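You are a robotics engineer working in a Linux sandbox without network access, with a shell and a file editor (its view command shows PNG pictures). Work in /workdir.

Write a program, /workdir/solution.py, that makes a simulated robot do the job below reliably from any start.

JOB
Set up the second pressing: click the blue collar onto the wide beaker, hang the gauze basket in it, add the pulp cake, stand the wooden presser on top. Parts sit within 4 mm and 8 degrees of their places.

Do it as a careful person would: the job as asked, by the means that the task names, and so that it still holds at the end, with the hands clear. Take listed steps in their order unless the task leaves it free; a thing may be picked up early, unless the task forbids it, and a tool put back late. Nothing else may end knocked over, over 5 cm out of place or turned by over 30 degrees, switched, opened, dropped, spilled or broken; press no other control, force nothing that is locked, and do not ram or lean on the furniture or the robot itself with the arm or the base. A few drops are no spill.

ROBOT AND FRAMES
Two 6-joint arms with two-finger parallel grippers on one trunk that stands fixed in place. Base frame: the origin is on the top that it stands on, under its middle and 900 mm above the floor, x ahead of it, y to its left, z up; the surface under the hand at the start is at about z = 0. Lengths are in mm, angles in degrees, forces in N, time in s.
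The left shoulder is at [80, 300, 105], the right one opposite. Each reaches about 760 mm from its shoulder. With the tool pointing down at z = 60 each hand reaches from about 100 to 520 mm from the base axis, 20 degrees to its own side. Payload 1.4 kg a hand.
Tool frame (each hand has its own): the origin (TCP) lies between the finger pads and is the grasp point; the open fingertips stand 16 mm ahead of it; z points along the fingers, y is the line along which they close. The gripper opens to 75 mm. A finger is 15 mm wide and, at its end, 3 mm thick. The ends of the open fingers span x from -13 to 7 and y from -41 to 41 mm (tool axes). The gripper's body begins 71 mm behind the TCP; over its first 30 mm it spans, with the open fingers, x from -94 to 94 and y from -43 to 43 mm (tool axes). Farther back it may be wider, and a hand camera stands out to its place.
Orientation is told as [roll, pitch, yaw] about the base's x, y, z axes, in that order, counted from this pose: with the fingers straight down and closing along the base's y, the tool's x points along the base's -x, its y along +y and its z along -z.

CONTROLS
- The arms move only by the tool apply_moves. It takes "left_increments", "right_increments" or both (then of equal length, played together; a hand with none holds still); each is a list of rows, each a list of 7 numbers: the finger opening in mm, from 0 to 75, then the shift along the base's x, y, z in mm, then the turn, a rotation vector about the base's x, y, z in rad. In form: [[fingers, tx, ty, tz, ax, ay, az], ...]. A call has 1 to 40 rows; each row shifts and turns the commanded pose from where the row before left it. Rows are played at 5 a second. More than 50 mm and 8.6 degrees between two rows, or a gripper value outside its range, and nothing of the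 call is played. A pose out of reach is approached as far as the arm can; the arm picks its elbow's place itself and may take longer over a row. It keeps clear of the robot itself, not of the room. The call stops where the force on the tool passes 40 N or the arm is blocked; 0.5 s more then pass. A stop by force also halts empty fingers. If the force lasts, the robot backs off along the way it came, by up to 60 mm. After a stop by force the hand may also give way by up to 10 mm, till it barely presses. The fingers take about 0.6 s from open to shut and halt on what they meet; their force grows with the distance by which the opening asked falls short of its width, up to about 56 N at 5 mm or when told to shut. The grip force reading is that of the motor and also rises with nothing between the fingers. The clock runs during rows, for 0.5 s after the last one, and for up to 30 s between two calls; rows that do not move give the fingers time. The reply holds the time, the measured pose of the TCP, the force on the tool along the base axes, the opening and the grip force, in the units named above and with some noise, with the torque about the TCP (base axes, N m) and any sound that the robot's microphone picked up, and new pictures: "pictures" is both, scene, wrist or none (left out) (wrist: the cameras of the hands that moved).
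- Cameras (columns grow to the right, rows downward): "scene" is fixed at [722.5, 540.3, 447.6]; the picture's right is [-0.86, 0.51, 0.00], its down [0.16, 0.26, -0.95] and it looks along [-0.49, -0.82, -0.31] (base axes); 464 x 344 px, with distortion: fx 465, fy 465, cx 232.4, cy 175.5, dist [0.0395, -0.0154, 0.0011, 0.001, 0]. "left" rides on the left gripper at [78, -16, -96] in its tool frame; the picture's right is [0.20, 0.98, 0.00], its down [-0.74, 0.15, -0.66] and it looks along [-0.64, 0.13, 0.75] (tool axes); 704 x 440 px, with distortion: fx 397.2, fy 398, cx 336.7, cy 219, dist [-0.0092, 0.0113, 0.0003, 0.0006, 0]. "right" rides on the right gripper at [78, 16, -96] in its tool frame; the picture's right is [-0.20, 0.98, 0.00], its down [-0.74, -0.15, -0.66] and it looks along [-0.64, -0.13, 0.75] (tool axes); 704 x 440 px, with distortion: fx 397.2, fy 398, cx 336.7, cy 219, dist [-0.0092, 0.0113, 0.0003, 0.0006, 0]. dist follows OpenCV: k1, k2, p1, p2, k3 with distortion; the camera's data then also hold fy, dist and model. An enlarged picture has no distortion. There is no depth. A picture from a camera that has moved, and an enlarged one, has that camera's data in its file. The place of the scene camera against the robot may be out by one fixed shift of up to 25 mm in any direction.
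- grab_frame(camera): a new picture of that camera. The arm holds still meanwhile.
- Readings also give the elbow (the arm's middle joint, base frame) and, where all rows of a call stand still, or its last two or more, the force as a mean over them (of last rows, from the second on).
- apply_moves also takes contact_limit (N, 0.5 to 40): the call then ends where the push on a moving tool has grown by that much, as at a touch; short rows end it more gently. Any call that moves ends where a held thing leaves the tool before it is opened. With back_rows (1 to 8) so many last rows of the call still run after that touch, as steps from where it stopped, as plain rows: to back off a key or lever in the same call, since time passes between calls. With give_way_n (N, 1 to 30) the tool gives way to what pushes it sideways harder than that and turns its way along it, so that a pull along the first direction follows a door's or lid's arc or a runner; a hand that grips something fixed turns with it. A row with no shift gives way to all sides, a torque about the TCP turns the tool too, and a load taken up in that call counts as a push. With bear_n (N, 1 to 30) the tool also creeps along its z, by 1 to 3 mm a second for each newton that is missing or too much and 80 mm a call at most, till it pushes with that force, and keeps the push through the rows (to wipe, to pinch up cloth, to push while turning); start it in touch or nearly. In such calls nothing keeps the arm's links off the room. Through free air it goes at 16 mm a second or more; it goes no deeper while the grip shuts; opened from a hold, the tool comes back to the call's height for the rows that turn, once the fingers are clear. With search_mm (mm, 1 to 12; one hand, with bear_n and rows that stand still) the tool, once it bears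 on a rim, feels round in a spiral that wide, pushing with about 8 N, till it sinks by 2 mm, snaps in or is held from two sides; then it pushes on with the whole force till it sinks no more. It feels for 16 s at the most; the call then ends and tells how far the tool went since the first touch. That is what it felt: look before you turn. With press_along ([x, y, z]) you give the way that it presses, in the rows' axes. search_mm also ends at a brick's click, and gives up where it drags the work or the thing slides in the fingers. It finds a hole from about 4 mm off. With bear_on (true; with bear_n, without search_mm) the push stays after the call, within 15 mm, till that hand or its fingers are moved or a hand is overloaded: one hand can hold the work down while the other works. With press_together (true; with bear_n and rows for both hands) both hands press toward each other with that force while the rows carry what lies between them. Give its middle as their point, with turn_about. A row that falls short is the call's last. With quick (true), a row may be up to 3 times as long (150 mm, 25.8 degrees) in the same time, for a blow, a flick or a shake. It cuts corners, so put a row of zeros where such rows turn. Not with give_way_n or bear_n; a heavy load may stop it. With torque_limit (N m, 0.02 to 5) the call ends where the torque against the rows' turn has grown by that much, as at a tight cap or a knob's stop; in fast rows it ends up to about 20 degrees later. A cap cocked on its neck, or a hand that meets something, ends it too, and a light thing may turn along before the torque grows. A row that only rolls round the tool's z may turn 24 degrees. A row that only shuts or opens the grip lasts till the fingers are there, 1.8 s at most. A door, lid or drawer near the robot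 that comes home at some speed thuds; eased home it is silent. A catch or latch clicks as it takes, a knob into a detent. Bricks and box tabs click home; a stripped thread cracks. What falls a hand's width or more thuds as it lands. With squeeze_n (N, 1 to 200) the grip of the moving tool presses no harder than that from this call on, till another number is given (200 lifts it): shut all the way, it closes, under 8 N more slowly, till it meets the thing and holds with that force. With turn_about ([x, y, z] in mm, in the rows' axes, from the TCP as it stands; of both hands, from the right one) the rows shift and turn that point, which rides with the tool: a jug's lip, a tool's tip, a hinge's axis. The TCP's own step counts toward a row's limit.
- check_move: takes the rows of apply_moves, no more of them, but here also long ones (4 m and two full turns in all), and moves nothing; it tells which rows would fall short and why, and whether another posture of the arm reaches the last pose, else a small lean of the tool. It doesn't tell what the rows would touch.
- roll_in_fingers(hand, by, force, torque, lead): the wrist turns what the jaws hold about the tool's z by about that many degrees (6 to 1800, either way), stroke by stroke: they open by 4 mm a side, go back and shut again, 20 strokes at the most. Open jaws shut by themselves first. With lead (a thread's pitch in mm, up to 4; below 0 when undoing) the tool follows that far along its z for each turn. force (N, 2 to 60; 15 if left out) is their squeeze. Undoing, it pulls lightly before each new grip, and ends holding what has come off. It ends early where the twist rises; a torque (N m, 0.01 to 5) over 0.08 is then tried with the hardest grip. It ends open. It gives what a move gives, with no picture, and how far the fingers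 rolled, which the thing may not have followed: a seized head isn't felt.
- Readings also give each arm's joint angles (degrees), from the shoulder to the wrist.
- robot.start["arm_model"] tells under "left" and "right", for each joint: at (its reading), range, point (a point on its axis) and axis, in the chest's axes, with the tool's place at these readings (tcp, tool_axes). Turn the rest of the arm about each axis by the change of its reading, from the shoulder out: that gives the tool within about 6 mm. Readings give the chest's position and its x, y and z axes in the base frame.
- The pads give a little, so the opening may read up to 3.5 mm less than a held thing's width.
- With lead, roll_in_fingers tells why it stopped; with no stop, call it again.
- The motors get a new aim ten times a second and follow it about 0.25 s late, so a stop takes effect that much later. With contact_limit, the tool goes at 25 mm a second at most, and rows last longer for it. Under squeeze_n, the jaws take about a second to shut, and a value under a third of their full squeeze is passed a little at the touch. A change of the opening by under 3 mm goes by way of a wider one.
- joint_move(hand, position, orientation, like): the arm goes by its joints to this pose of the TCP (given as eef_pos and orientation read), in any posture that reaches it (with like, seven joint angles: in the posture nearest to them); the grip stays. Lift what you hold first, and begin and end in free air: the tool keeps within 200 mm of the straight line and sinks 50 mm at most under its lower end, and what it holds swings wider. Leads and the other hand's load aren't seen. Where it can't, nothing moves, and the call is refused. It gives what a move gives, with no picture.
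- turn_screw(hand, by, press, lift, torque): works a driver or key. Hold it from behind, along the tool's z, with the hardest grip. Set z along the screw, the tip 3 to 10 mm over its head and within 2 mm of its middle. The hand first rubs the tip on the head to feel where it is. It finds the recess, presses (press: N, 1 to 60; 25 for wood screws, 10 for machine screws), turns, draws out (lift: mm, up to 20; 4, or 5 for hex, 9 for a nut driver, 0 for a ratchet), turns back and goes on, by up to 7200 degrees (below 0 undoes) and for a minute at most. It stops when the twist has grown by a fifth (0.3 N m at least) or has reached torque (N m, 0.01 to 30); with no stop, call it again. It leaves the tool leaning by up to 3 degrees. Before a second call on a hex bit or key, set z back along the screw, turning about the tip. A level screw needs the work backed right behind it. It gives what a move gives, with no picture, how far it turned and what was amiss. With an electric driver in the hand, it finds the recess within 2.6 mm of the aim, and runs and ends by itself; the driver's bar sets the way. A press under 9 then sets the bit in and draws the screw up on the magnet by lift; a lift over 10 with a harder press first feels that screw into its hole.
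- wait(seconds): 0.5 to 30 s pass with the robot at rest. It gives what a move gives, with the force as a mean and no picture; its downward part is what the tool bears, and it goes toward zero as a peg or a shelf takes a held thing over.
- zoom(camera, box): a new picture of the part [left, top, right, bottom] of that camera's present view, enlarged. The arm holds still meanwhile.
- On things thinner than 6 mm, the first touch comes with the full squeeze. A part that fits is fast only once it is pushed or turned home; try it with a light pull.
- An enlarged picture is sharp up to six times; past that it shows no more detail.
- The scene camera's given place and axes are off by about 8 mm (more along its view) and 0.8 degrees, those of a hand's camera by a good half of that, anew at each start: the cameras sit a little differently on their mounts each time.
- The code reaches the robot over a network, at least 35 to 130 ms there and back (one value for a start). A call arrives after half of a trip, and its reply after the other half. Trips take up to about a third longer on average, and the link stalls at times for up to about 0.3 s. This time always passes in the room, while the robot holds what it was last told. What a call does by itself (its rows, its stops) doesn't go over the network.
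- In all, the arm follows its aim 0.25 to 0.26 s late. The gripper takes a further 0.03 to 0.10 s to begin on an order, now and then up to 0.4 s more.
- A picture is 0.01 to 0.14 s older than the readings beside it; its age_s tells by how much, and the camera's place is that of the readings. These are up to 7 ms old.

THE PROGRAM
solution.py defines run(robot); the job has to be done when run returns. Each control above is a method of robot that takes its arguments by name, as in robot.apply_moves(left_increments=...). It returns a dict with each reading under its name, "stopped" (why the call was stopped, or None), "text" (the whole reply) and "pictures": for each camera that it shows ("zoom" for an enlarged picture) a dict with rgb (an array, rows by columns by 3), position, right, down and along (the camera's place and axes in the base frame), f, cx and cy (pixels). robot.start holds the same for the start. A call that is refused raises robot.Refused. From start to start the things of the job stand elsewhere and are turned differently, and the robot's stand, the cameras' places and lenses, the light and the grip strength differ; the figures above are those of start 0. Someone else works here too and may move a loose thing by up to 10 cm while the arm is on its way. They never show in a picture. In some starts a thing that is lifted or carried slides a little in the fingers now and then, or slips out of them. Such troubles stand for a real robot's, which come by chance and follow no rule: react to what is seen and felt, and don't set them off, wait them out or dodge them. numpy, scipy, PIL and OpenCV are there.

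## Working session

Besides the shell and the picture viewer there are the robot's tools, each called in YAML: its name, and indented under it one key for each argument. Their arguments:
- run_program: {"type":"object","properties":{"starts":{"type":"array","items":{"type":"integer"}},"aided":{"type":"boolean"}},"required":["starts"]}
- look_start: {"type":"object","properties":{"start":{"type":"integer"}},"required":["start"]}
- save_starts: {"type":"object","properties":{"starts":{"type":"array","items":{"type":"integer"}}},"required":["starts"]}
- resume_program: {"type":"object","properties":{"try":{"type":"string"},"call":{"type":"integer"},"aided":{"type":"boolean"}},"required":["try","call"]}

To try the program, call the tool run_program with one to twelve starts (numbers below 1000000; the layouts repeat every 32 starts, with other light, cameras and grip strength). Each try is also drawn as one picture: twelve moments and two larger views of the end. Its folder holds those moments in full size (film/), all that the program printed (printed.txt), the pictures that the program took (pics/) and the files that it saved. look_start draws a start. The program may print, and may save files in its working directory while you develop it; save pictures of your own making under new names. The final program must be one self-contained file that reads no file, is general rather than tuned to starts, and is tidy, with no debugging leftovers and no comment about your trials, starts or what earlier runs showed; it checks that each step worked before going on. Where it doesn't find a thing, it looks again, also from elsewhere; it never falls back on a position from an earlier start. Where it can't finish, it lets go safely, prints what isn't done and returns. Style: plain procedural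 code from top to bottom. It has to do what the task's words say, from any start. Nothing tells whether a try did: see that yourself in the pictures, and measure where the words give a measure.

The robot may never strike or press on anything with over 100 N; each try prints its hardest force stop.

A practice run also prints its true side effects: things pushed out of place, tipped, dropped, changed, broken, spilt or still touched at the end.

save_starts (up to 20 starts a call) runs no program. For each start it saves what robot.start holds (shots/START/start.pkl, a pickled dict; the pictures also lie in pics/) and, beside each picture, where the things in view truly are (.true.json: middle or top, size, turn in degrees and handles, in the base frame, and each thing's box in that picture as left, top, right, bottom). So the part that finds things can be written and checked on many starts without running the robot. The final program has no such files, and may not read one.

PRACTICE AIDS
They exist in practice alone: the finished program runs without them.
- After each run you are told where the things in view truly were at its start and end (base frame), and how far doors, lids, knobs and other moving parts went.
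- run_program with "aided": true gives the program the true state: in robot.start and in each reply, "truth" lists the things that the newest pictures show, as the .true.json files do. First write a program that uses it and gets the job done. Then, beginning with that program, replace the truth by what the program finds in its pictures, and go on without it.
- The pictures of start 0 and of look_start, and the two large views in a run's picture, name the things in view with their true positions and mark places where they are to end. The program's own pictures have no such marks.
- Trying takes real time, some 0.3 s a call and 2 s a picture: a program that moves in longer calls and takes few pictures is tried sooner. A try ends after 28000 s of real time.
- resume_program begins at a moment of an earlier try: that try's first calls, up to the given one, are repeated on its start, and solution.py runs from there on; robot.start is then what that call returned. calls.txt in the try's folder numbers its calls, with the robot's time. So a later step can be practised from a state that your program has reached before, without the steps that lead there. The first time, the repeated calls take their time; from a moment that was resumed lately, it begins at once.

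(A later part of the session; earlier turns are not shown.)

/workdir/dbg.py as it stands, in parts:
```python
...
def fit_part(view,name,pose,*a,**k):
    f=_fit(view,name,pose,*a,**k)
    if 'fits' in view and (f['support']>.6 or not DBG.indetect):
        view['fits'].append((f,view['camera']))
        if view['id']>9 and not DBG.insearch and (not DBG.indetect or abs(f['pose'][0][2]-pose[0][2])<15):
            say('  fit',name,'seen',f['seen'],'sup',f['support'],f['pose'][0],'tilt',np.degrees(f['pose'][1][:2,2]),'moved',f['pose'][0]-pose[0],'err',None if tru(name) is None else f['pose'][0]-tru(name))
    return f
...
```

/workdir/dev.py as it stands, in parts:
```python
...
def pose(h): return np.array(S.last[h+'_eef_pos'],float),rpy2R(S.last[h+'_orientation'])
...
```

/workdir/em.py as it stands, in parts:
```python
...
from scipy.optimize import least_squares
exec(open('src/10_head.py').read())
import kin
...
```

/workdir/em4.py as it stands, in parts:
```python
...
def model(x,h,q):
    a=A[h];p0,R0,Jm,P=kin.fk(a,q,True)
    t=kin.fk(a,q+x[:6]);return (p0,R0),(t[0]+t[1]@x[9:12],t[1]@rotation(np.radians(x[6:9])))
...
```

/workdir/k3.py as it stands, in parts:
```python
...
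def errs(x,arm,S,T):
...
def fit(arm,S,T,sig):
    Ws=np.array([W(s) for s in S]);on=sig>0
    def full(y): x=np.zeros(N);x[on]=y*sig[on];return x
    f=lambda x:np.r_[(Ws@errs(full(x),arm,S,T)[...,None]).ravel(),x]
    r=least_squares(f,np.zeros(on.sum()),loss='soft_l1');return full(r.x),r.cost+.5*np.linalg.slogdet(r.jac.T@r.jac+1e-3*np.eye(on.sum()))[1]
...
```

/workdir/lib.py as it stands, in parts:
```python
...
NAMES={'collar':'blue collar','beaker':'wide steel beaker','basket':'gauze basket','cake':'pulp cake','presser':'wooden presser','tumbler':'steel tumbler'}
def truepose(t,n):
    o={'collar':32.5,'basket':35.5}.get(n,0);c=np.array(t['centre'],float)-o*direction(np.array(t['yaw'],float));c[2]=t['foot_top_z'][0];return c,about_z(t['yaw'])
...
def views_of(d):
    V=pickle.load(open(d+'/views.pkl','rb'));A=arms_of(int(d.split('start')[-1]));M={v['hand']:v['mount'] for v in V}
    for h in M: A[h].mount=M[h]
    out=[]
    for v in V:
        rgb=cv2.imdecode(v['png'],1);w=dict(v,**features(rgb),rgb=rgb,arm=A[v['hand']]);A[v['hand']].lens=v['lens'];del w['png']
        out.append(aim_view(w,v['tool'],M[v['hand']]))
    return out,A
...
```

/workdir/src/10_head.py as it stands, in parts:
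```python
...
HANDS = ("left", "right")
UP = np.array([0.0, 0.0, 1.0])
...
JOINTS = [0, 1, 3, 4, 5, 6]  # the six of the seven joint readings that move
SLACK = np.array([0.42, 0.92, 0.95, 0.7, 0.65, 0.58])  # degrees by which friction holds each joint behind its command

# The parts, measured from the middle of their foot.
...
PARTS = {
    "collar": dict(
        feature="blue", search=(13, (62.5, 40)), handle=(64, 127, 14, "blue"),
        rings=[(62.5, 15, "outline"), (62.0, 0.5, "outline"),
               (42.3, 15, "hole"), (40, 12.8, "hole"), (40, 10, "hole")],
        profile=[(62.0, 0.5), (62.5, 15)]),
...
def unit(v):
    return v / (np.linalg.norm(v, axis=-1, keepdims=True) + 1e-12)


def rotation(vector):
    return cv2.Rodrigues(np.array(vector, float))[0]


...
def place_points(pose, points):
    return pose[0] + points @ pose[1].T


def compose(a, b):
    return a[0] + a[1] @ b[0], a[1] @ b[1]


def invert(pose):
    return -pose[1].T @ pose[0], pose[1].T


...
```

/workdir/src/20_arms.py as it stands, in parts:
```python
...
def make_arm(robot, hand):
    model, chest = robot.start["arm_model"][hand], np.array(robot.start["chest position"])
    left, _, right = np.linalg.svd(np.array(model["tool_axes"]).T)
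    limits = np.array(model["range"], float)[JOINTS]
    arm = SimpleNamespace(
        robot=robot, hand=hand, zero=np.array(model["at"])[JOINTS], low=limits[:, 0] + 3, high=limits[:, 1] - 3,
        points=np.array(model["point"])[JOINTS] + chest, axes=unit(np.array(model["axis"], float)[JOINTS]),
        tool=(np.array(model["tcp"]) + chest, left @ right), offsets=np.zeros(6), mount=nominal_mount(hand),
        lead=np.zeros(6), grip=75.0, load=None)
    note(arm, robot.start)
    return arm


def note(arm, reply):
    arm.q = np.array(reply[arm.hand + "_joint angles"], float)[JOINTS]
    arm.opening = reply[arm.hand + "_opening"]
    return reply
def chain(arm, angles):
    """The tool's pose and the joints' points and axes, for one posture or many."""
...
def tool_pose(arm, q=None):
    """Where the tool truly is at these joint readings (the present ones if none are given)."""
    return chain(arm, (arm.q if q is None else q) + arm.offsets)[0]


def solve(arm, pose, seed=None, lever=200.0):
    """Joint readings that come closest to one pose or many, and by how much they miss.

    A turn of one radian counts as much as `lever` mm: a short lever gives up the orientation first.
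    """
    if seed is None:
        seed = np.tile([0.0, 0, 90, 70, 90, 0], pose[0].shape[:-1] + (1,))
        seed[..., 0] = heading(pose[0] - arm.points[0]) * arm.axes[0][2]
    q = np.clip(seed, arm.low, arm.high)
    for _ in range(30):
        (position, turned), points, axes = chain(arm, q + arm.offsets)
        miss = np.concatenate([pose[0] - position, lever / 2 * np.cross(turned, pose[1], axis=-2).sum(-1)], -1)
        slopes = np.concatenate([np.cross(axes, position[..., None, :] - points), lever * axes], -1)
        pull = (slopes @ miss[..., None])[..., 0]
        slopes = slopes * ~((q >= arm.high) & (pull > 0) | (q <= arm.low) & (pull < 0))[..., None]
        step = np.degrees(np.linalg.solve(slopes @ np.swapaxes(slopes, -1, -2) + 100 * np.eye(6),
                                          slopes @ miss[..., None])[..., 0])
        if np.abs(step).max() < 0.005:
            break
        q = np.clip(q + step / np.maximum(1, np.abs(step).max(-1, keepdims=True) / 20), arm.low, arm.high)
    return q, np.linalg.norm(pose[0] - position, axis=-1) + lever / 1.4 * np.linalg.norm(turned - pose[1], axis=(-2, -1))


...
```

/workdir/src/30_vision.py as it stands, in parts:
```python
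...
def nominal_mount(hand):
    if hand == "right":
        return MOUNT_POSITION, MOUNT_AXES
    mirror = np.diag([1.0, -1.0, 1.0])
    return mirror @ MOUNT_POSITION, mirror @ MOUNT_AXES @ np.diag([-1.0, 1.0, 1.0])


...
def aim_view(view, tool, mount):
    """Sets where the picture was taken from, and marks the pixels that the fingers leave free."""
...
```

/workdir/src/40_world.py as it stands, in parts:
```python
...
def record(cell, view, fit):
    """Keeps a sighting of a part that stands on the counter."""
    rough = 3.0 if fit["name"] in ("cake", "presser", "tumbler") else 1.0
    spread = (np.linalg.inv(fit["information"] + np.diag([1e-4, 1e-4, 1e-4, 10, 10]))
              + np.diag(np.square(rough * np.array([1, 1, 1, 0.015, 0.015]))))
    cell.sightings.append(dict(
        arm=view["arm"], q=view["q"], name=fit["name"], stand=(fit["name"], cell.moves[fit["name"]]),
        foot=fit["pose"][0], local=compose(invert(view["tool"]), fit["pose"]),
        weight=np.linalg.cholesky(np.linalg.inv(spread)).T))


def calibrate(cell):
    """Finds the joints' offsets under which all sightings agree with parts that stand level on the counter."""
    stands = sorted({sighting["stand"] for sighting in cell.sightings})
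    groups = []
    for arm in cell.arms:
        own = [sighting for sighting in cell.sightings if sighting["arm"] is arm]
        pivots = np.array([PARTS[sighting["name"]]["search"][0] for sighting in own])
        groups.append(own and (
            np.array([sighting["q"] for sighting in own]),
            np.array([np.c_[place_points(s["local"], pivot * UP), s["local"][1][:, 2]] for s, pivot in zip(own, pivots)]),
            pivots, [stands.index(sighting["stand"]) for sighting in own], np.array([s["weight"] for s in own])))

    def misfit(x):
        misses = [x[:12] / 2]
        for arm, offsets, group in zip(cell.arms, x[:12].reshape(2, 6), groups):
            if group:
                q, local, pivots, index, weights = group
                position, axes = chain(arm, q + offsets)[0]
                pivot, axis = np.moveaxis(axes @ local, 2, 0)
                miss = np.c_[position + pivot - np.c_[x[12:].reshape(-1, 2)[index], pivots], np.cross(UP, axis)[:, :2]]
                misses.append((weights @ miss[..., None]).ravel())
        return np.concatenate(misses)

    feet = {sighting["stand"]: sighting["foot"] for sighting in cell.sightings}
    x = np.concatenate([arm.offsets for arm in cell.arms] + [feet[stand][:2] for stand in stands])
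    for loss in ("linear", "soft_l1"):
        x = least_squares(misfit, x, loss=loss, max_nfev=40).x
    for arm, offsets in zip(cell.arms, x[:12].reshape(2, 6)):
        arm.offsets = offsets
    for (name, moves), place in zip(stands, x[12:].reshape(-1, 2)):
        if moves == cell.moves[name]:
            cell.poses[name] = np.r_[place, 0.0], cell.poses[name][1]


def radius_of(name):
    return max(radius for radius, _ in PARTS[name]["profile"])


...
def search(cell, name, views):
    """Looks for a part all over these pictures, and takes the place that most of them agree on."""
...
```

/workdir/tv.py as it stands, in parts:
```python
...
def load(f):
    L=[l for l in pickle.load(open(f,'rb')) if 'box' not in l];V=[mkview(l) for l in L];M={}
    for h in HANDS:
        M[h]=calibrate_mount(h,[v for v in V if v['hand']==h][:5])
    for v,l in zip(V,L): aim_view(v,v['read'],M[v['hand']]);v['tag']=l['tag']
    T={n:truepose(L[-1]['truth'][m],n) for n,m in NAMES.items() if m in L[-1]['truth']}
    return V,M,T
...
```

```bash
cd /workdir && cat > k5.py <<'EOF'
from k3 import *
np.set_printoptions(precision=2)
B=[1,1,1,3,3,3]+[.5]*3+[1]*3
sig=np.array(B+[.2]*6+[0,.2,.2,1,1,0]+Z+[15]*3);ALL={n:[] for n in NAMES}
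for d,A,T,S in D:
    for h in HANDS:
        s=[x for x in S if x['hand']==h and x['name'] in('collar','beaker','basket')]
        X,ev=fit(A[h],s,T,sig);print(d[9:],h[0],len(s),round(ev),X[:6],X[6:9],X[9:12],X[12:18],X[19:23])
        s=[x for x in S if x['hand']==h]
        E=errs(X,A[h],s,T)
        for e,x in zip(E,s):
            eye=compose(x['tool'],A[h].mount)[0];ray=unit(T[x['name']][0]+PARTS[x['name']]['search'][0]*UP-eye);fw=unit(ray*[1,1,0]);side=np.cross(UP,fw);dist=np.linalg.norm(T[x['name']][0]-eye)
            ALL[x['name']].append([e[:3]@ray/dist*100,e[:3]@side,e[:3]@np.cross(ray,side),np.degrees(e[3:]@side[:2]),np.degrees(e[3:]@fw[:2]),*e[:3],dist,x['seen'],int(d[-2:])])
for n,a in ALL.items():
    a=np.array(a);print(n,len(a),'median',np.median(a,0),'\n    mad',1.48*np.median(np.abs(a-np.median(a,0)),0))
    near=a[a[:,8]<300];print('   near',len(near),np.median(near,0),'\n   by start ray%',[round(float(np.median(a[a[:,-1]==k,0])),2) for k in(41,44,47,54) if (a[:,-1]==k).any()])
EOF
python3 k5.py
```

```text
start41 l 10 51 [ 0.08 -0.76  0.07 -0.06 -0.62  1.31] [-0.05 -0.03  0.06] [-0.36 -0.57  0.16] [ 0.17  0.07  0.04  0.03  0.05 -0.05] [0.1  0.04 0.42 0.34]
start41 r 38 126 [-0.62 -0.38 -0.12  3.4  -1.4   1.73] [ 0.67  0.02 -0.09] [ 0.89  0.88 -0.21] [0.26 0.25 0.02 0.14 0.09 0.05] [ 0.34 -0.13  0.21  1.02]
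start44 l 22 79 [ 0.58 -1.15 -0.13  1.73  1.43  2.25] [-0.14 -0.28 -0.03] [ 0.8  -0.11 -0.37] [ 0.14  0.06  0.05  0.12  0.12 -0.03] [ 0.07 -0.01  0.49  1.11]
start44 r 19 76 [-0.26  0.28 -0.84  3.89 -0.66  0.15] [ 0.24  0.17 -0.1 ] [ 1.43  0.59 -0.8 ] [0.19 0.06 0.05 0.08 0.05 0.24] [0.09 0.36 0.91 1.21]
start47 l 25 117 [ 1.3  -1.69 -0.06  0.91  4.   -1.25] [-0.85 -0.21  0.2 ] [ 1.49 -1.36 -0.42] [ 0.22  0.06 -0.01  0.05  0.08 -0.06] [0.25 0.1  0.43 1.  ]
start47 r 24 85 [-0.51  0.43 -0.48  1.77 -2.89  0.17] [ 0.36 -0.33 -0.06] [ 0.42  0.34 -0.69] [0.19 0.06 0.08 0.06 0.12 0.12] [ 0.03 -0.02 -0.07  0.61]
start54 l 22 88 [-1.05 -0.29 -0.05  3.6  -4.19  3.07] [-0.07  0.1  -0.04] [ 1.21 -0.1   1.04] [0.15 0.03 0.06 0.08 0.11 0.12] [0.09 0.08 0.7  1.29]
start54 r 27 91 [ 0.19  0.79 -0.84 -0.84  1.    3.61] [ 0.21 -0.15 -0.03] [-0.24  0.52 -0.13] [0.18 0.05 0.06 0.1  0.13 0.11] [ 0.05 -0.09 -0.18 -0.04]
collar 59 median [ -0.29   0.1   -0.03   0.39   0.09  -0.25  -0.27   0.73 339.98   0.92  47.  ] 
    mad [ 0.54  0.53  0.63  0.49  0.59  0.65  0.81  1.73 82.39  0.11  8.88]
   near 19 [ -0.03   0.14  -0.27   0.35   0.03  -0.09   0.17  -0.17 282.87   0.95  44.  ] 
   by start ray% [-0.37, -0.09, -0.26, -0.33]
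beaker 77 median [  0.14   0.01   0.37   0.08   0.13   0.2    0.04   0.05 304.81   0.87  47.  ] 
    mad [ 0.31  0.52  0.67  0.44  0.51  0.75  0.53  0.97 42.9   0.19  8.88]
   near 35 [  0.     0.04   0.43   0.08   0.06   0.17   0.04   0.36 282.34   0.88  47.  ] 
   by start ray% [0.17, 0.07, 0.13, 0.05]
basket 51 median [  0.12   0.02  -0.51  -0.58  -0.16  -0.06   0.02  -0.48 285.32   0.96  47.  ] 
    mad [ 0.29  0.49  0.61  1.02  0.89  0.43  0.65  0.88 38.15  0.05  4.44]
   near 30 [  0.18  -0.05  -0.5   -0.23  -0.    -0.18  -0.13  -0.63 269.4    0.97  47.  ] 
   by start ray% [0.31, 0.06, -0.07, 0.16]
cake 64 median [  2.56  -0.51   0.06   2.3   -0.94   2.24  -1.46  -6.13 363.86   1.    45.5 ] 
    mad [  1.45   1.76   2.19   1.99   3.56   4.92   3.87   4.03 102.56   0.     2.22]
   near 19 [  2.83  -0.42  -1.97   2.92  -1.31  -0.72  -0.22  -7.29 260.81   1.    44.  ] 
   by start ray% [3.9, 1.59, 2.05, 2.66]
presser 58 median [ -1.1    0.07  -0.27  -0.58   0.03  -2.15  -0.72   2.38 352.14   0.98  47.  ] 
    mad [ 0.8   1.01  1.4   1.    0.61  1.52  1.85  1.69 92.45  0.03  4.44]
   near 13 [ -0.92  -0.41  -1.83  -0.06  -0.08  -3.28  -0.84   1.13 271.38   1.    44.  ] 
   by start ray% [0.02, -1.12, -0.56, -1.43]
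tumbler 31 median [  0.25  -0.47   0.4    0.45  -0.38   0.94  -0.58  -0.93 426.11   0.72  47.  ] 
    mad [ 1.27  1.17  1.91  0.85  0.75  3.91  1.79  3.84 54.99  0.27  4.44]
   near 1 [ -0.09  -1.52  -2.42   0.79   0.64  -1.99   1.19  -1.69 296.81   0.73  44.  ] 
   by start ray% [0.3, -0.19, 1.43, 0.15]
```

```bash
cd /workdir && ls shots/3 shots/3/* | head -20; python3 -c "
import json,glob
f=sorted(glob.glob('shots/3/**/*scene*.true.json',recursive=True))[0]
d=json.load(open(f))
for t in (d if isinstance(d,list) else d.get('things',d)): print(t)
"; tail -60 runs/017_start41/printed.txt | cut -c1-230
```

```text
shots/3/start.pkl

shots/3:
pics
start.pkl

shots/3/pics:
000_left.json
000_left.png
000_left.true.json
000_right.json
000_right.png
000_right.true.json
000_scene.json
000_scene.png
000_scene.true.json
{'name': 'wide steel beaker', 'centre': [228.0, 65.0, 40.0], 'size': [112.0, 112.0, 80.0], 'yaw': -90.0, 'tilt': 0, 'foot_top_z': [0.0, 80.0], 'box': [199, 190, 245, 234]}
{'name': 'gauze basket', 'centre': [189.0, -119.0, 30.0], 'size': [165.0, 94.0, 59.0], 'yaw': -93.0, 'tilt': 0, 'foot_top_z': [0.0, 59.0], 'box': [212, 176, 243, 194]}
{'name': 'pulp cake', 'centre': [361.0, -11.0, 15.0], 'size': [52.0, 51.0, 26.0], 'yaw': -85.0, 'tilt': 0, 'foot_top_z': [2.0, 28.0], 'box': [159, 211, 171, 221]}
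{'name': 'wooden presser', 'centre': [345.0, 95.0, 39.0], 'size': [67.0, 67.0, 78.0], 'yaw': -90.0, 'tilt': 0, 'foot_top_z': [0.0, 78.0], 'box': [162, 206, 190, 239]}
{'name': 'blue collar', 'centre': [237.0, 260.0, 8.0], 'size': [190.0, 125.0, 15.0], 'yaw': 165.0, 'tilt': 0, 'foot_top_z': [0.0, 15.0], 'box': [188, 242, 278, 274]}
{'name': 'strainer', 'centre': [447.0, 257.0, 76.0], 'size': [345.0, 180.0, 67.0], 'yaw': -139.0, 'tilt': 0, 'foot_top_z': [42.0, 109.0], 'box': [26, 200, 190, 268]}
{'name': 'coconut pulp', 'centre': [511.0, 311.0, 67.0], 'corners': [[569.0, 311.0, 68.0], [511.0, 369.0, 67.0], [454.0, 312.0, 67.0], [501.0, 251.0, 75.0]], 'top_z': 87.0, 'box': [58, 229, 127, 255]}
{'name': 'steel pot', 'centre': [513.0, 311.0, 50.0], 'size': [200.0, 200.0, 100.0], 'yaw': -90.0, 'tilt': 0, 'foot_top_z': [0.0, 100.0], 'box': [33, 216, 147, 305]}
{'name': 'kitchen scale tare button', 'centre': [545.0, -314.0, 19.0], 'handles': [[545.0, -314.0, 21.0]], 'moves': 'slides', 'axis': [0.0, 0.0, -1.0], 'now': -0.0, 'shut_open': [0.0, 2.0]}
{'name': 'steel tumbler', 'centre': [344.0, -137.0, 53.0], 'size': [74.0, 74.0, 105.0], 'yaw': -90.0, 'tilt': 0, 'foot_top_z': [0.0, 105.0], 'box': [157, 165, 183, 205]}
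{'name': 'mixer cord', 'centre': [497.0, -173.0, 18.0], 'corners': [[793.0, -79.0, 4.0], [657.0, 108.0, 4.0], [260.0, -492.0, 28.0], [260.0, -512.0, 162.0]], 'top_z': 180.0, 'box': [17, 122, 189, 246]}
{'name': 'square bowl', 'centre': [341.0, 467.0, 32.0], 'size': [135.0, 124.0, 57.0], 'yaw': -78.0, 'tilt': 0, 'foot_top_z': [3.0, 60.0], 'box': [150, 266, 241, 335]}
{'name': 'garlic bowl', 'centre': [220.0, -280.0, 12.0], 'size': [80.0, 76.0, 23.0], 'yaw': -90.0, 'tilt': 0, 'foot_top_z': [0.0, 23.0], 'box': [194, 177, 219, 189]}
{'name': 'chilli paste bowl', 'centre': [235.0, 447.0, 18.0], 'size': [66.0, 63.0, 31.0], 'yaw': -90.0, 'tilt': 0, 'foot_top_z': [3.0, 34.0], 'box': [235, 280, 274, 313]}
{'name': 'kitchen scale', 'centre': [600.0, -400.0, 9.0], 'size': [170.0, 220.0, 18.0], 'yaw': 180.0, 'tilt': 0, 'foot_top_z': [0.0, 18.0]}
{'name': 'square plate', 'centre': [296.0, 506.0, 8.0], 'size': [227.0, 239.0, 17.0], 'yaw': -85.0, 'tilt': 0, 'foot_top_z': [0.0, 17.0], 'box': [145, 281, 319, 353]}
> survey t 0
offsets [ 1.3 -1.6  1.6  0.3 -0.8  0.5] [ 0.2 -0.8  0.5  3.3 -0.7  1.4]
collar [120.9 -41.5   0. ] 92 4 err [-15.8  -0.    0. ]
basket [ 200.6 -318.8    0. ] -94 2 err [-12.9  -0.2   0. ]
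presser [ 330.8 -155.1    0. ] 0 2 err [-14.2  -0.1   0. ]
beaker [ 213.2 -185.6    0. ] 0 3 err [-14.8  -0.6   0. ]
cake [ 370.6 -284.3    0. ] 0 1 err [-12.4  -1.3  -2. ]
tumbler [ 332.  -385.9    0. ] 0 2 err [-12.    1.1   0. ]
===== 0 200 0 -1
> sight basket t 86
  view 10 call 26 tcp [ 152.1 -374.2  163. ] open 26.0 F [0.8, 1.5, 1.5] 0.1 beaker [ 228. -185.    0.] t0
    fit basket seen 1.0 sup 0.93 [ 193.3 -320.3   -1.8] tilt [1.3 0.8] moved [-1.1  0.  -1.8] err [-20.2  -1.7  -1.8]
view 11 call 36 tcp [ 190.9 -357.1   76.7] open 26.0 F [0.0, 0.8, 1.5] 0.0 beaker [ 228. -185.    0.] t0
view 12 call 38 tcp [ 190.9 -357.1   76.7] open 0.1 F [0.5, 0.7, 1.6] 43.7 beaker [ 228. -185.    0.] t0 basket [ 212.9 -318.5    0. ] t0
view 13 call 40 tcp [ 190.7 -357.    88. ] open 0.1 F [-0.3, 0.3, -2.0] 44.1 beaker [ 228. -185.    0.] t0 basket [ 212.9 -318.5    0. ] t0
===== 3 200 0 -1
> sight basket t 133
  view 14 call 45 tcp [ 145.1 -374.3  166.9] open 26.2 F [0.0, 1.8, -2.2] 0.0 beaker [ 228. -185.    0.] t0
    fit basket seen 1.0 sup 0.93 [ 193.2 -318.9   -0.9] tilt [1.1 0.4] moved [-1.6  0.1  0.1] err [-19.6  -0.3  -0.9]
view 15 call 55 tcp [ 191.2 -356.6   75.1] open 26.2 F [2.5, 0.7, 2.1] 0.0 beaker [ 228. -185.    0.] t0
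view 16 call 57 tcp [ 192.1 -356.9   75.7] open 0.0 F [1.2, -0.7, 3.2] 44.2 beaker [ 228. -185.    0.] t0 basket [ 212.2 -319.5    0. ] t0
view 17 call 59 tcp [ 191.6 -356.7   91.6] open 0.0 F [-1.3, 1.5, -2.4] 44.1 beaker [ 228. -185.    0.] t0 basket [ 212.2 -319.5    0. ] t0
===== 3 25 0 -1
> sight basket t 161
  view 18 call 64 tcp [ 145.9 -371.5  166. ] open 25.8 F [0.0, 0.5, -3.1] 0.0 beaker [ 228. -185.    0.] t0
    fit basket seen 1.0 sup 0.93 [ 193.  -318.8   -0.3] tilt [1.  0.2] moved [-1.9 -0.2  0.3] err [-19.3   0.8  -0.3]
view 19 call 78 tcp [ 191.6 -357.9   73.6] open 25.8 F [2.1, 0.7, 2.6] 0.0 beaker [ 228. -185.    0.] t0
view 20 call 80 tcp [ 191.9 -359.7   73.9] open 1.9 F [-0.1, -0.3, 3.3] 24.6 beaker [ 228. -185.    0.] t0 basket [ 206.2 -324.2    0. ] t0
STOPPED 81 stopped in row 5 (right hand): the held thing left the tool; the commanded pose is now the measured one [0.2, -0.2, 1.5]
view 21 call 82 tcp [ 192.4 -359.5   91.3] open 0.2 F [1.1, -0.6, 0.8] 43.9 beaker [ 228. -185.    0.] t0 basket [ 205.6 -326.1    0. ] t0
===== 0 25 0 -1
> sight basket t 196
  view 22 call 87 tcp [ 144.4 -375.6  166.4] open 26.0 F [0.8, -0.5, -3.6] 0.0 beaker [ 228. -185.    0.] t0
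    fit basket seen 0.93 sup 0.89 [ 185.6 -323.8    0. ] tilt [0.9 0.2] moved [-1.6  0.3  0.2] err [-19.4   1.5   0. ]
view 23 call 99 tcp [ 183.9 -361.1   76.3] open 26.0 F [1.2, -1.8, 1.4] 0.0 beaker [ 228. -185.    0.] t0
view 24 call 101 tcp [ 184.1 -360.5   76.3] open 0.0 F [1.0, -1.3, 0.6] 33.3 beaker [ 228. -185.    0.] t0 basket [ 205.  -325.2    0. ] t0
view 25 call 103 tcp [ 184.6 -361.6   89.5] open 0.0 F [-0.7, 1.6, -2.2] 33.2 beaker [ 228. -185.    0.] t0 basket [ 205.  -325.2    0. ] t0
===== -3 200 0 -1
> sight basket t 229
  view 26 call 108 tcp [ 139.7 -374.9  164.8] open 26.1 F [0.7, 0.4, -2.7] 0.1 beaker [ 228. -185.    0.] t0
    fit basket seen 0.94 sup 0.95 [ 187.  -313.8   -0.3] tilt [0.8 0. ] moved [-1.8 -0.  -0.3] err [-19.6   2.2  -0.3]
view 27 call 119 tcp [ 187.5 -352.8   86.5] open 26.1 F [0.9, 0.1, 1.8] 0.0 beaker [ 228. -185.    0.] t0
view 28 call 121 tcp [ 187.7 -352.3   86.1] open 0.0 F [0.9, 0.2, 1.4] 44.2 beaker [ 228. -185.    0.] t0 basket [ 206.6 -316.1    0. ] t0
view 29 call 123 tcp [ 186.3 -353.1   86.9] open 0.0 F [-1.2, 0.7, -1.9] 43.5 beaker [ 228. -185.    0.] t0 basket [ 206.6 -316.1    0. ] t0
===== 1 200 45 -1
> sight basket t 260
  view 30 call 128 tcp [ 203.1 -380.5  145. ] open 25.6 F [-0.9, -0.3, -2.3] 0.0 beaker [ 228. -185.    0.] t0
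    fit basket seen 1.0 sup 0.91 [ 188.2 -315.5    0.3] tilt [0.7 0.1] moved [ 2.1  4.1 -6.3] err [-18.4   0.6   0.3]
view 31 call 137 tcp [ 213.6 -344.1   66.7] open 25.6 F [-0.1, 0.5, -1.3] 0.0 beaker [ 228. -185.    0.] t0
view 32 call 139 tcp [ 213.9 -344.4   66.7] open 3.5 F [-0.9, 0.5, 0.3] 57.3 beaker [ 228. -185.    0.] t0 basket [ 206.4 -316.4   -1. ] t1
view 33 call 141 tcp [ 213.2 -341.8   88.6] open 3.5 F [0.3, -0.5, -2.1] 56.8 beaker [ 228. -185.    0.] t0 basket [ 205.4 -316.4   20. ] t1
===== 1 200 20 1
> sight basket t 297
  view 34 call 146 tcp [ 170.6 -249.7  147.7] open 26.2 F [0.9, -1.4, 1.6] 0.1 beaker [ 228. -185.    0.] t0
    fit basket seen 1.0 sup 0.82 [ 182.1 -313.1   -0.4] tilt [ 0.2 -0.7] moved [ 4.1 -2.6 -7.8] err [-19.4   2.3  -0.4]
view 35 call 160 tcp [ 167.5 -277.3  106.6] open 26.2 F [1.5, -0.2, 1.6] 0.1 beaker [ 228. -185.    0.] t0
view 36 call 162 tcp [ 167.2 -277.4  106.1] open 0.0 F [1.1, 0.6, 0.8] 41.1 beaker [ 228. -185.    0.] t0 basket [ 201.4 -315.4    0. ] t0
view 37 call 164 tcp [ 167.2 -277.4  106.1] open 0.0 F [0.0, 0.4, 2.3] 40.2 beaker [ 228. -185.    0.] t0 basket [ 201.4 -315.4    0. ] t0
done 335
```

```bash
cd /workdir && cp -r src src_old1 && python3 - <<'EOF'
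import re
def sub(f,a,b):
    s=open(f).read();assert s.count(a)==1,(f,a,s.count(a));open(f,'w').write(s.replace(a,b))
sub('src/10_head.py','''SLACK = np.array([0.42, 0.92, 0.95, 0.7, 0.65, 0.58])  # degrees by which friction holds each joint behind its command
''','''BACKLASH = np.array([0.19, 0.05, 0.04, 0.09, 0.1, 0.1])  # degrees by which each link trails its joint's reading
SLACK = BACKLASH + [0.42, 0.92, 0.95, 0.7, 0.65, 0.58]  # and by which it trails its command
# What is unknown about an arm, as mean and spread: the zeros of its joints and a twist of the hand, in degrees,
# and the error of the tool's place in the starting posture, in mm.
ERROR_MEAN = np.array([0, 0.6, -0.5, 2, 0, 0, 0, -0.3, 0, 0.5, 0, -1.5])
ERROR_SPREAD = np.array([0.9, 0.8, 1, 2.2, 2.5, 2.2, 0.5, 0.5, 0.3, 1.5, 2.5, 2])
''')
sub('src/20_arms.py','''        tool=(np.array(model["tcp"]) + chest, left @ right), offsets=np.zeros(6), mount=nominal_mount(hand),
        lead=np.zeros(6), grip=75.0, load=None)
    note(arm, robot.start)
    return arm


def note(arm, reply):
    arm.q = np.array(reply[arm.hand + "_joint angles"], float)[JOINTS]
''','''        tool=(np.array(model["tcp"]) + chest, left @ right), mount=nominal_mount(hand),
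        lead=np.zeros(6), grip=75.0, load=None)
    set_errors(arm, ERROR_MEAN)
    note(arm, robot.start)
    return arm


def set_errors(arm, errors):
    arm.errors, arm.offsets, arm.twist = errors, errors[:6], rotation(np.radians(errors[6:9]))
    arm.shift = arm.tool[0] + errors[9:] - chain(arm, arm.zero + arm.offsets)[0][0]


def note(arm, reply):
    arm.q = np.array(reply[arm.hand + "_joint angles"])[JOINTS] - BACKLASH * np.clip(arm.lead / SLACK, -1, 1)
''')
sub('src/20_arms.py','''    """Where the tool truly is at these joint readings (the present ones if none are given)."""
    return chain(arm, (arm.q if q is None else q) + arm.offsets)[0]
''','''    """Where the tool truly is in this posture (the present one if none is given)."""
    position, axes = chain(arm, (arm.q if q is None else q) + arm.offsets)[0]
    return position + arm.shift, axes @ arm.twist
''')
sub('src/20_arms.py','''    if seed is None:
''','''    pose = pose[0] - arm.shift, pose[1] @ arm.twist.T
    if seed is None:
''')
s=open('src/40_world.py').read()
a=s.index('def calibrate(cell)');b=s.index('def radius_of')
s=s[:a]+'''def calibrate(cell):
    """Finds the arms' errors under which all sightings agree with parts that stand level on the counter."""
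    stands = sorted({sighting["stand"] for sighting in cell.sightings})
    groups = []
    for arm in cell.arms:
        own = [sighting for sighting in cell.sightings if sighting["arm"] is arm]
        groups.append({key: np.array([sighting[key] for sighting in own]) for key in ("q", "height", "local", "weight")})
        groups[-1]["index"] = [stands.index(sighting["stand"]) for sighting in own]

    def misfit(x):
        misses = [x[:24]]
        for arm, scaled, group in zip(cell.arms, x[:24].reshape(2, 12), groups):
            set_errors(arm, ERROR_MEAN + ERROR_SPREAD * scaled)
            if group["index"]:
                position, axes = tool_pose(arm, group["q"])
                middle, axis = np.moveaxis(axes @ group["local"], 2, 0)
                expected = np.c_[x[24:].reshape(-1, 2)[group["index"]], group["height"]]
                miss = np.c_[position + middle - expected, np.cross(UP, axis)[:, :2]]
                misses.append((group["weight"] @ miss[..., None]).ravel())
        return np.concatenate(misses)

    feet = {sighting["stand"]: sighting["foot"] for sighting in cell.sightings}
    x = np.concatenate([(arm.errors - ERROR_MEAN) / ERROR_SPREAD for arm in cell.arms]
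                       + [feet[stand][:2] for stand in stands])
    for loss in ("linear", "soft_l1"):
        x = least_squares(misfit, x, loss=loss, f_scale=1.5, max_nfev=40).x
    misfit(x)
    for (name, moves), place in zip(stands, x[24:].reshape(-1, 2)):
        if moves == cell.moves[name]:
            cell.poses[name] = np.r_[place, 0.0], cell.poses[name][1]


'''+s[b:]
s=s.replace('''    cell.sightings.append(dict(
        arm=view["arm"], q=view["q"], name=fit["name"], stand=(fit["name"], cell.moves[fit["name"]]),
        foot=fit["pose"][0], local=compose(invert(view["tool"]), fit["pose"]),
        weight=np.linalg.cholesky(np.linalg.inv(spread)).T))
''','''    height, local = PARTS[fit["name"]]["search"][0], compose(invert(view["tool"]), fit["pose"])
    cell.sightings.append(dict(
        arm=view["arm"], q=view["q"], stand=(fit["name"], cell.moves[fit["name"]]), foot=fit["pose"][0], height=height,
        local=np.c_[place_points(local, height * UP), local[1][:, 2]], weight=np.linalg.cholesky(np.linalg.inv(spread)).T))
''').replace('rough = 3.0 if fit["name"] in ("cake", "presser", "tumbler") else 1.0','rough = {"cake": 5.0, "presser": 2.5, "tumbler": 3.0}.get(fit["name"], 1.0)')
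open('src/40_world.py','w').write(s)
EOF
cat > k6.py <<'EOF'
from lib import *
for d in sorted(glob.glob('runs/020*')):
    V,A=views_of(d);t0=time.time()
    T={n:truepose(V[-1]['truth'][m],n) for n,m in NAMES.items() if m in V[-1]['truth']}
    cell=SimpleNamespace(arms=list(A.values()),poses={},sightings=[],moves=dict.fromkeys(PARTS,0))
    for name in ("collar", "basket", "presser", "beaker", "cake", "tumbler"): search(cell,name,V[:10])
    print(d,time.time()-t0,*[a.errors for a in cell.arms])
    print('  ',*[f'{n} {cell.poses[n][0]-T[n][0]}' for n in cell.poses])
    E=[]
    for v in V[10:]:
        aim_view(v,tool_pose(v['arm'],v['q']),v['arm'].mount)
        for n in('collar','beaker','basket'):
            f=fit_part(v,n,cell.poses[n],(10,3),12)
            if f['seen']>.7 and f['support']>.7: E.append(np.r_[f['pose'][0]-cell.poses[n][0],np.degrees(f['pose'][1][:2,2])])
    print('   later views',len(E),'mean',np.mean(E,0),'rms',np.sqrt(np.mean(np.square(E),0)),'max',np.abs(E).max(0))
EOF
python3 k6.py
```

```text
runs/020_start41 17.482218027114868 [-0.8 -0.  -0.7  1.4 -0.9  0.7 -0.  -0.2 -0.   0.5 -1.  -0.8] [-0.6  0.3 -0.3  3.2 -0.4  1.8  0.6 -0.1  0.1  0.5  1.  -0.4]
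   collar [ 1.3 -0.6  0. ] basket [ 0.7 -1.   0. ] presser [ 1.5 -4.4  0. ] beaker [ 1.4 -1.5  0. ] cake [-0.5 -4.4 -2. ] tumbler [-0.3 -2.4  0. ]
   later views 28 mean [2.5 0.1 1.  0.2 0.6] rms [3.6 2.2 2.3 0.8 0.8] max [6.3 4.4 4.2 1.5 2. ]
runs/020_start44 16.474377393722534 [-0.3 -0.2 -0.8  3.6  1.   1.2  0.1 -0.4 -0.   0.7 -0.4  1.2] [ 0.4  0.7 -0.3  5.  -0.3  0.2  0.2 -0.2  0.   0.3  0.4 -0.5]
   collar [-1.6 -0.7  0. ] basket [ 3.1 -2.5  0. ] presser [-2.2 -0.1  0. ] beaker [ 0.  -0.3  0. ] cake [ 1.5 -1.7 -2. ] tumbler [ 1.3 -1.3  0. ]
   later views 27 mean [ 1.9  2.9 -0.5  0.6 -0.4] rms [2.6 4.1 2.8 1.2 0.6] max [ 5.9 10.   6.9  2.   1.4]
runs/020_start47 16.55098795890808 [ 1.   0.2 -1.8  2.7  4.2 -1.4 -0.5 -0.4 -0.   0.2 -0.6  2.3] [-0.5  0.4 -1.   2.3 -2.5  0.1  0.1 -0.3  0.   0.8  0.6  0.4]
   collar [-2.7 -0.1  0. ] basket [ 0.1 -0.9  0. ] presser [-2.8 -0.7  0. ] beaker [-0.8 -1.1  0. ] cake [-0.7 -0.7 -2. ] tumbler [-0.4 -1.5  0. ]
   later views 28 mean [ 2.1 -0.9  2.6  0.5  0.1] rms [2.9 2.3 3.2 0.5 0.5] max [5.2 4.5 8.  1.  1.3]
runs/020_start54 16.51045846939087 [-1.2  0.4 -0.7  5.  -3.9  3.2 -0.3 -0.2 -0.1  0.8 -1.7  0.4] [-0.2  0.2 -1.6  0.1  0.3  2.7 -0.2 -0.3  0.1  0.2  1.7  0.2]
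   collar [-2.   1.7  0. ] basket [2.9 1.8 0. ] presser [-2.7  1.6  0. ] beaker [-0.4  1.8  0. ] cake [-1.8  2.8 -2. ] tumbler [-0.1  1.   0. ]
   later views 30 mean [ 1.3 -0.4  1.1  0.7 -0.4] rms [2.8 1.9 3.5 1.  0.8] max [5.7 7.4 9.8 1.5 2.5]
```

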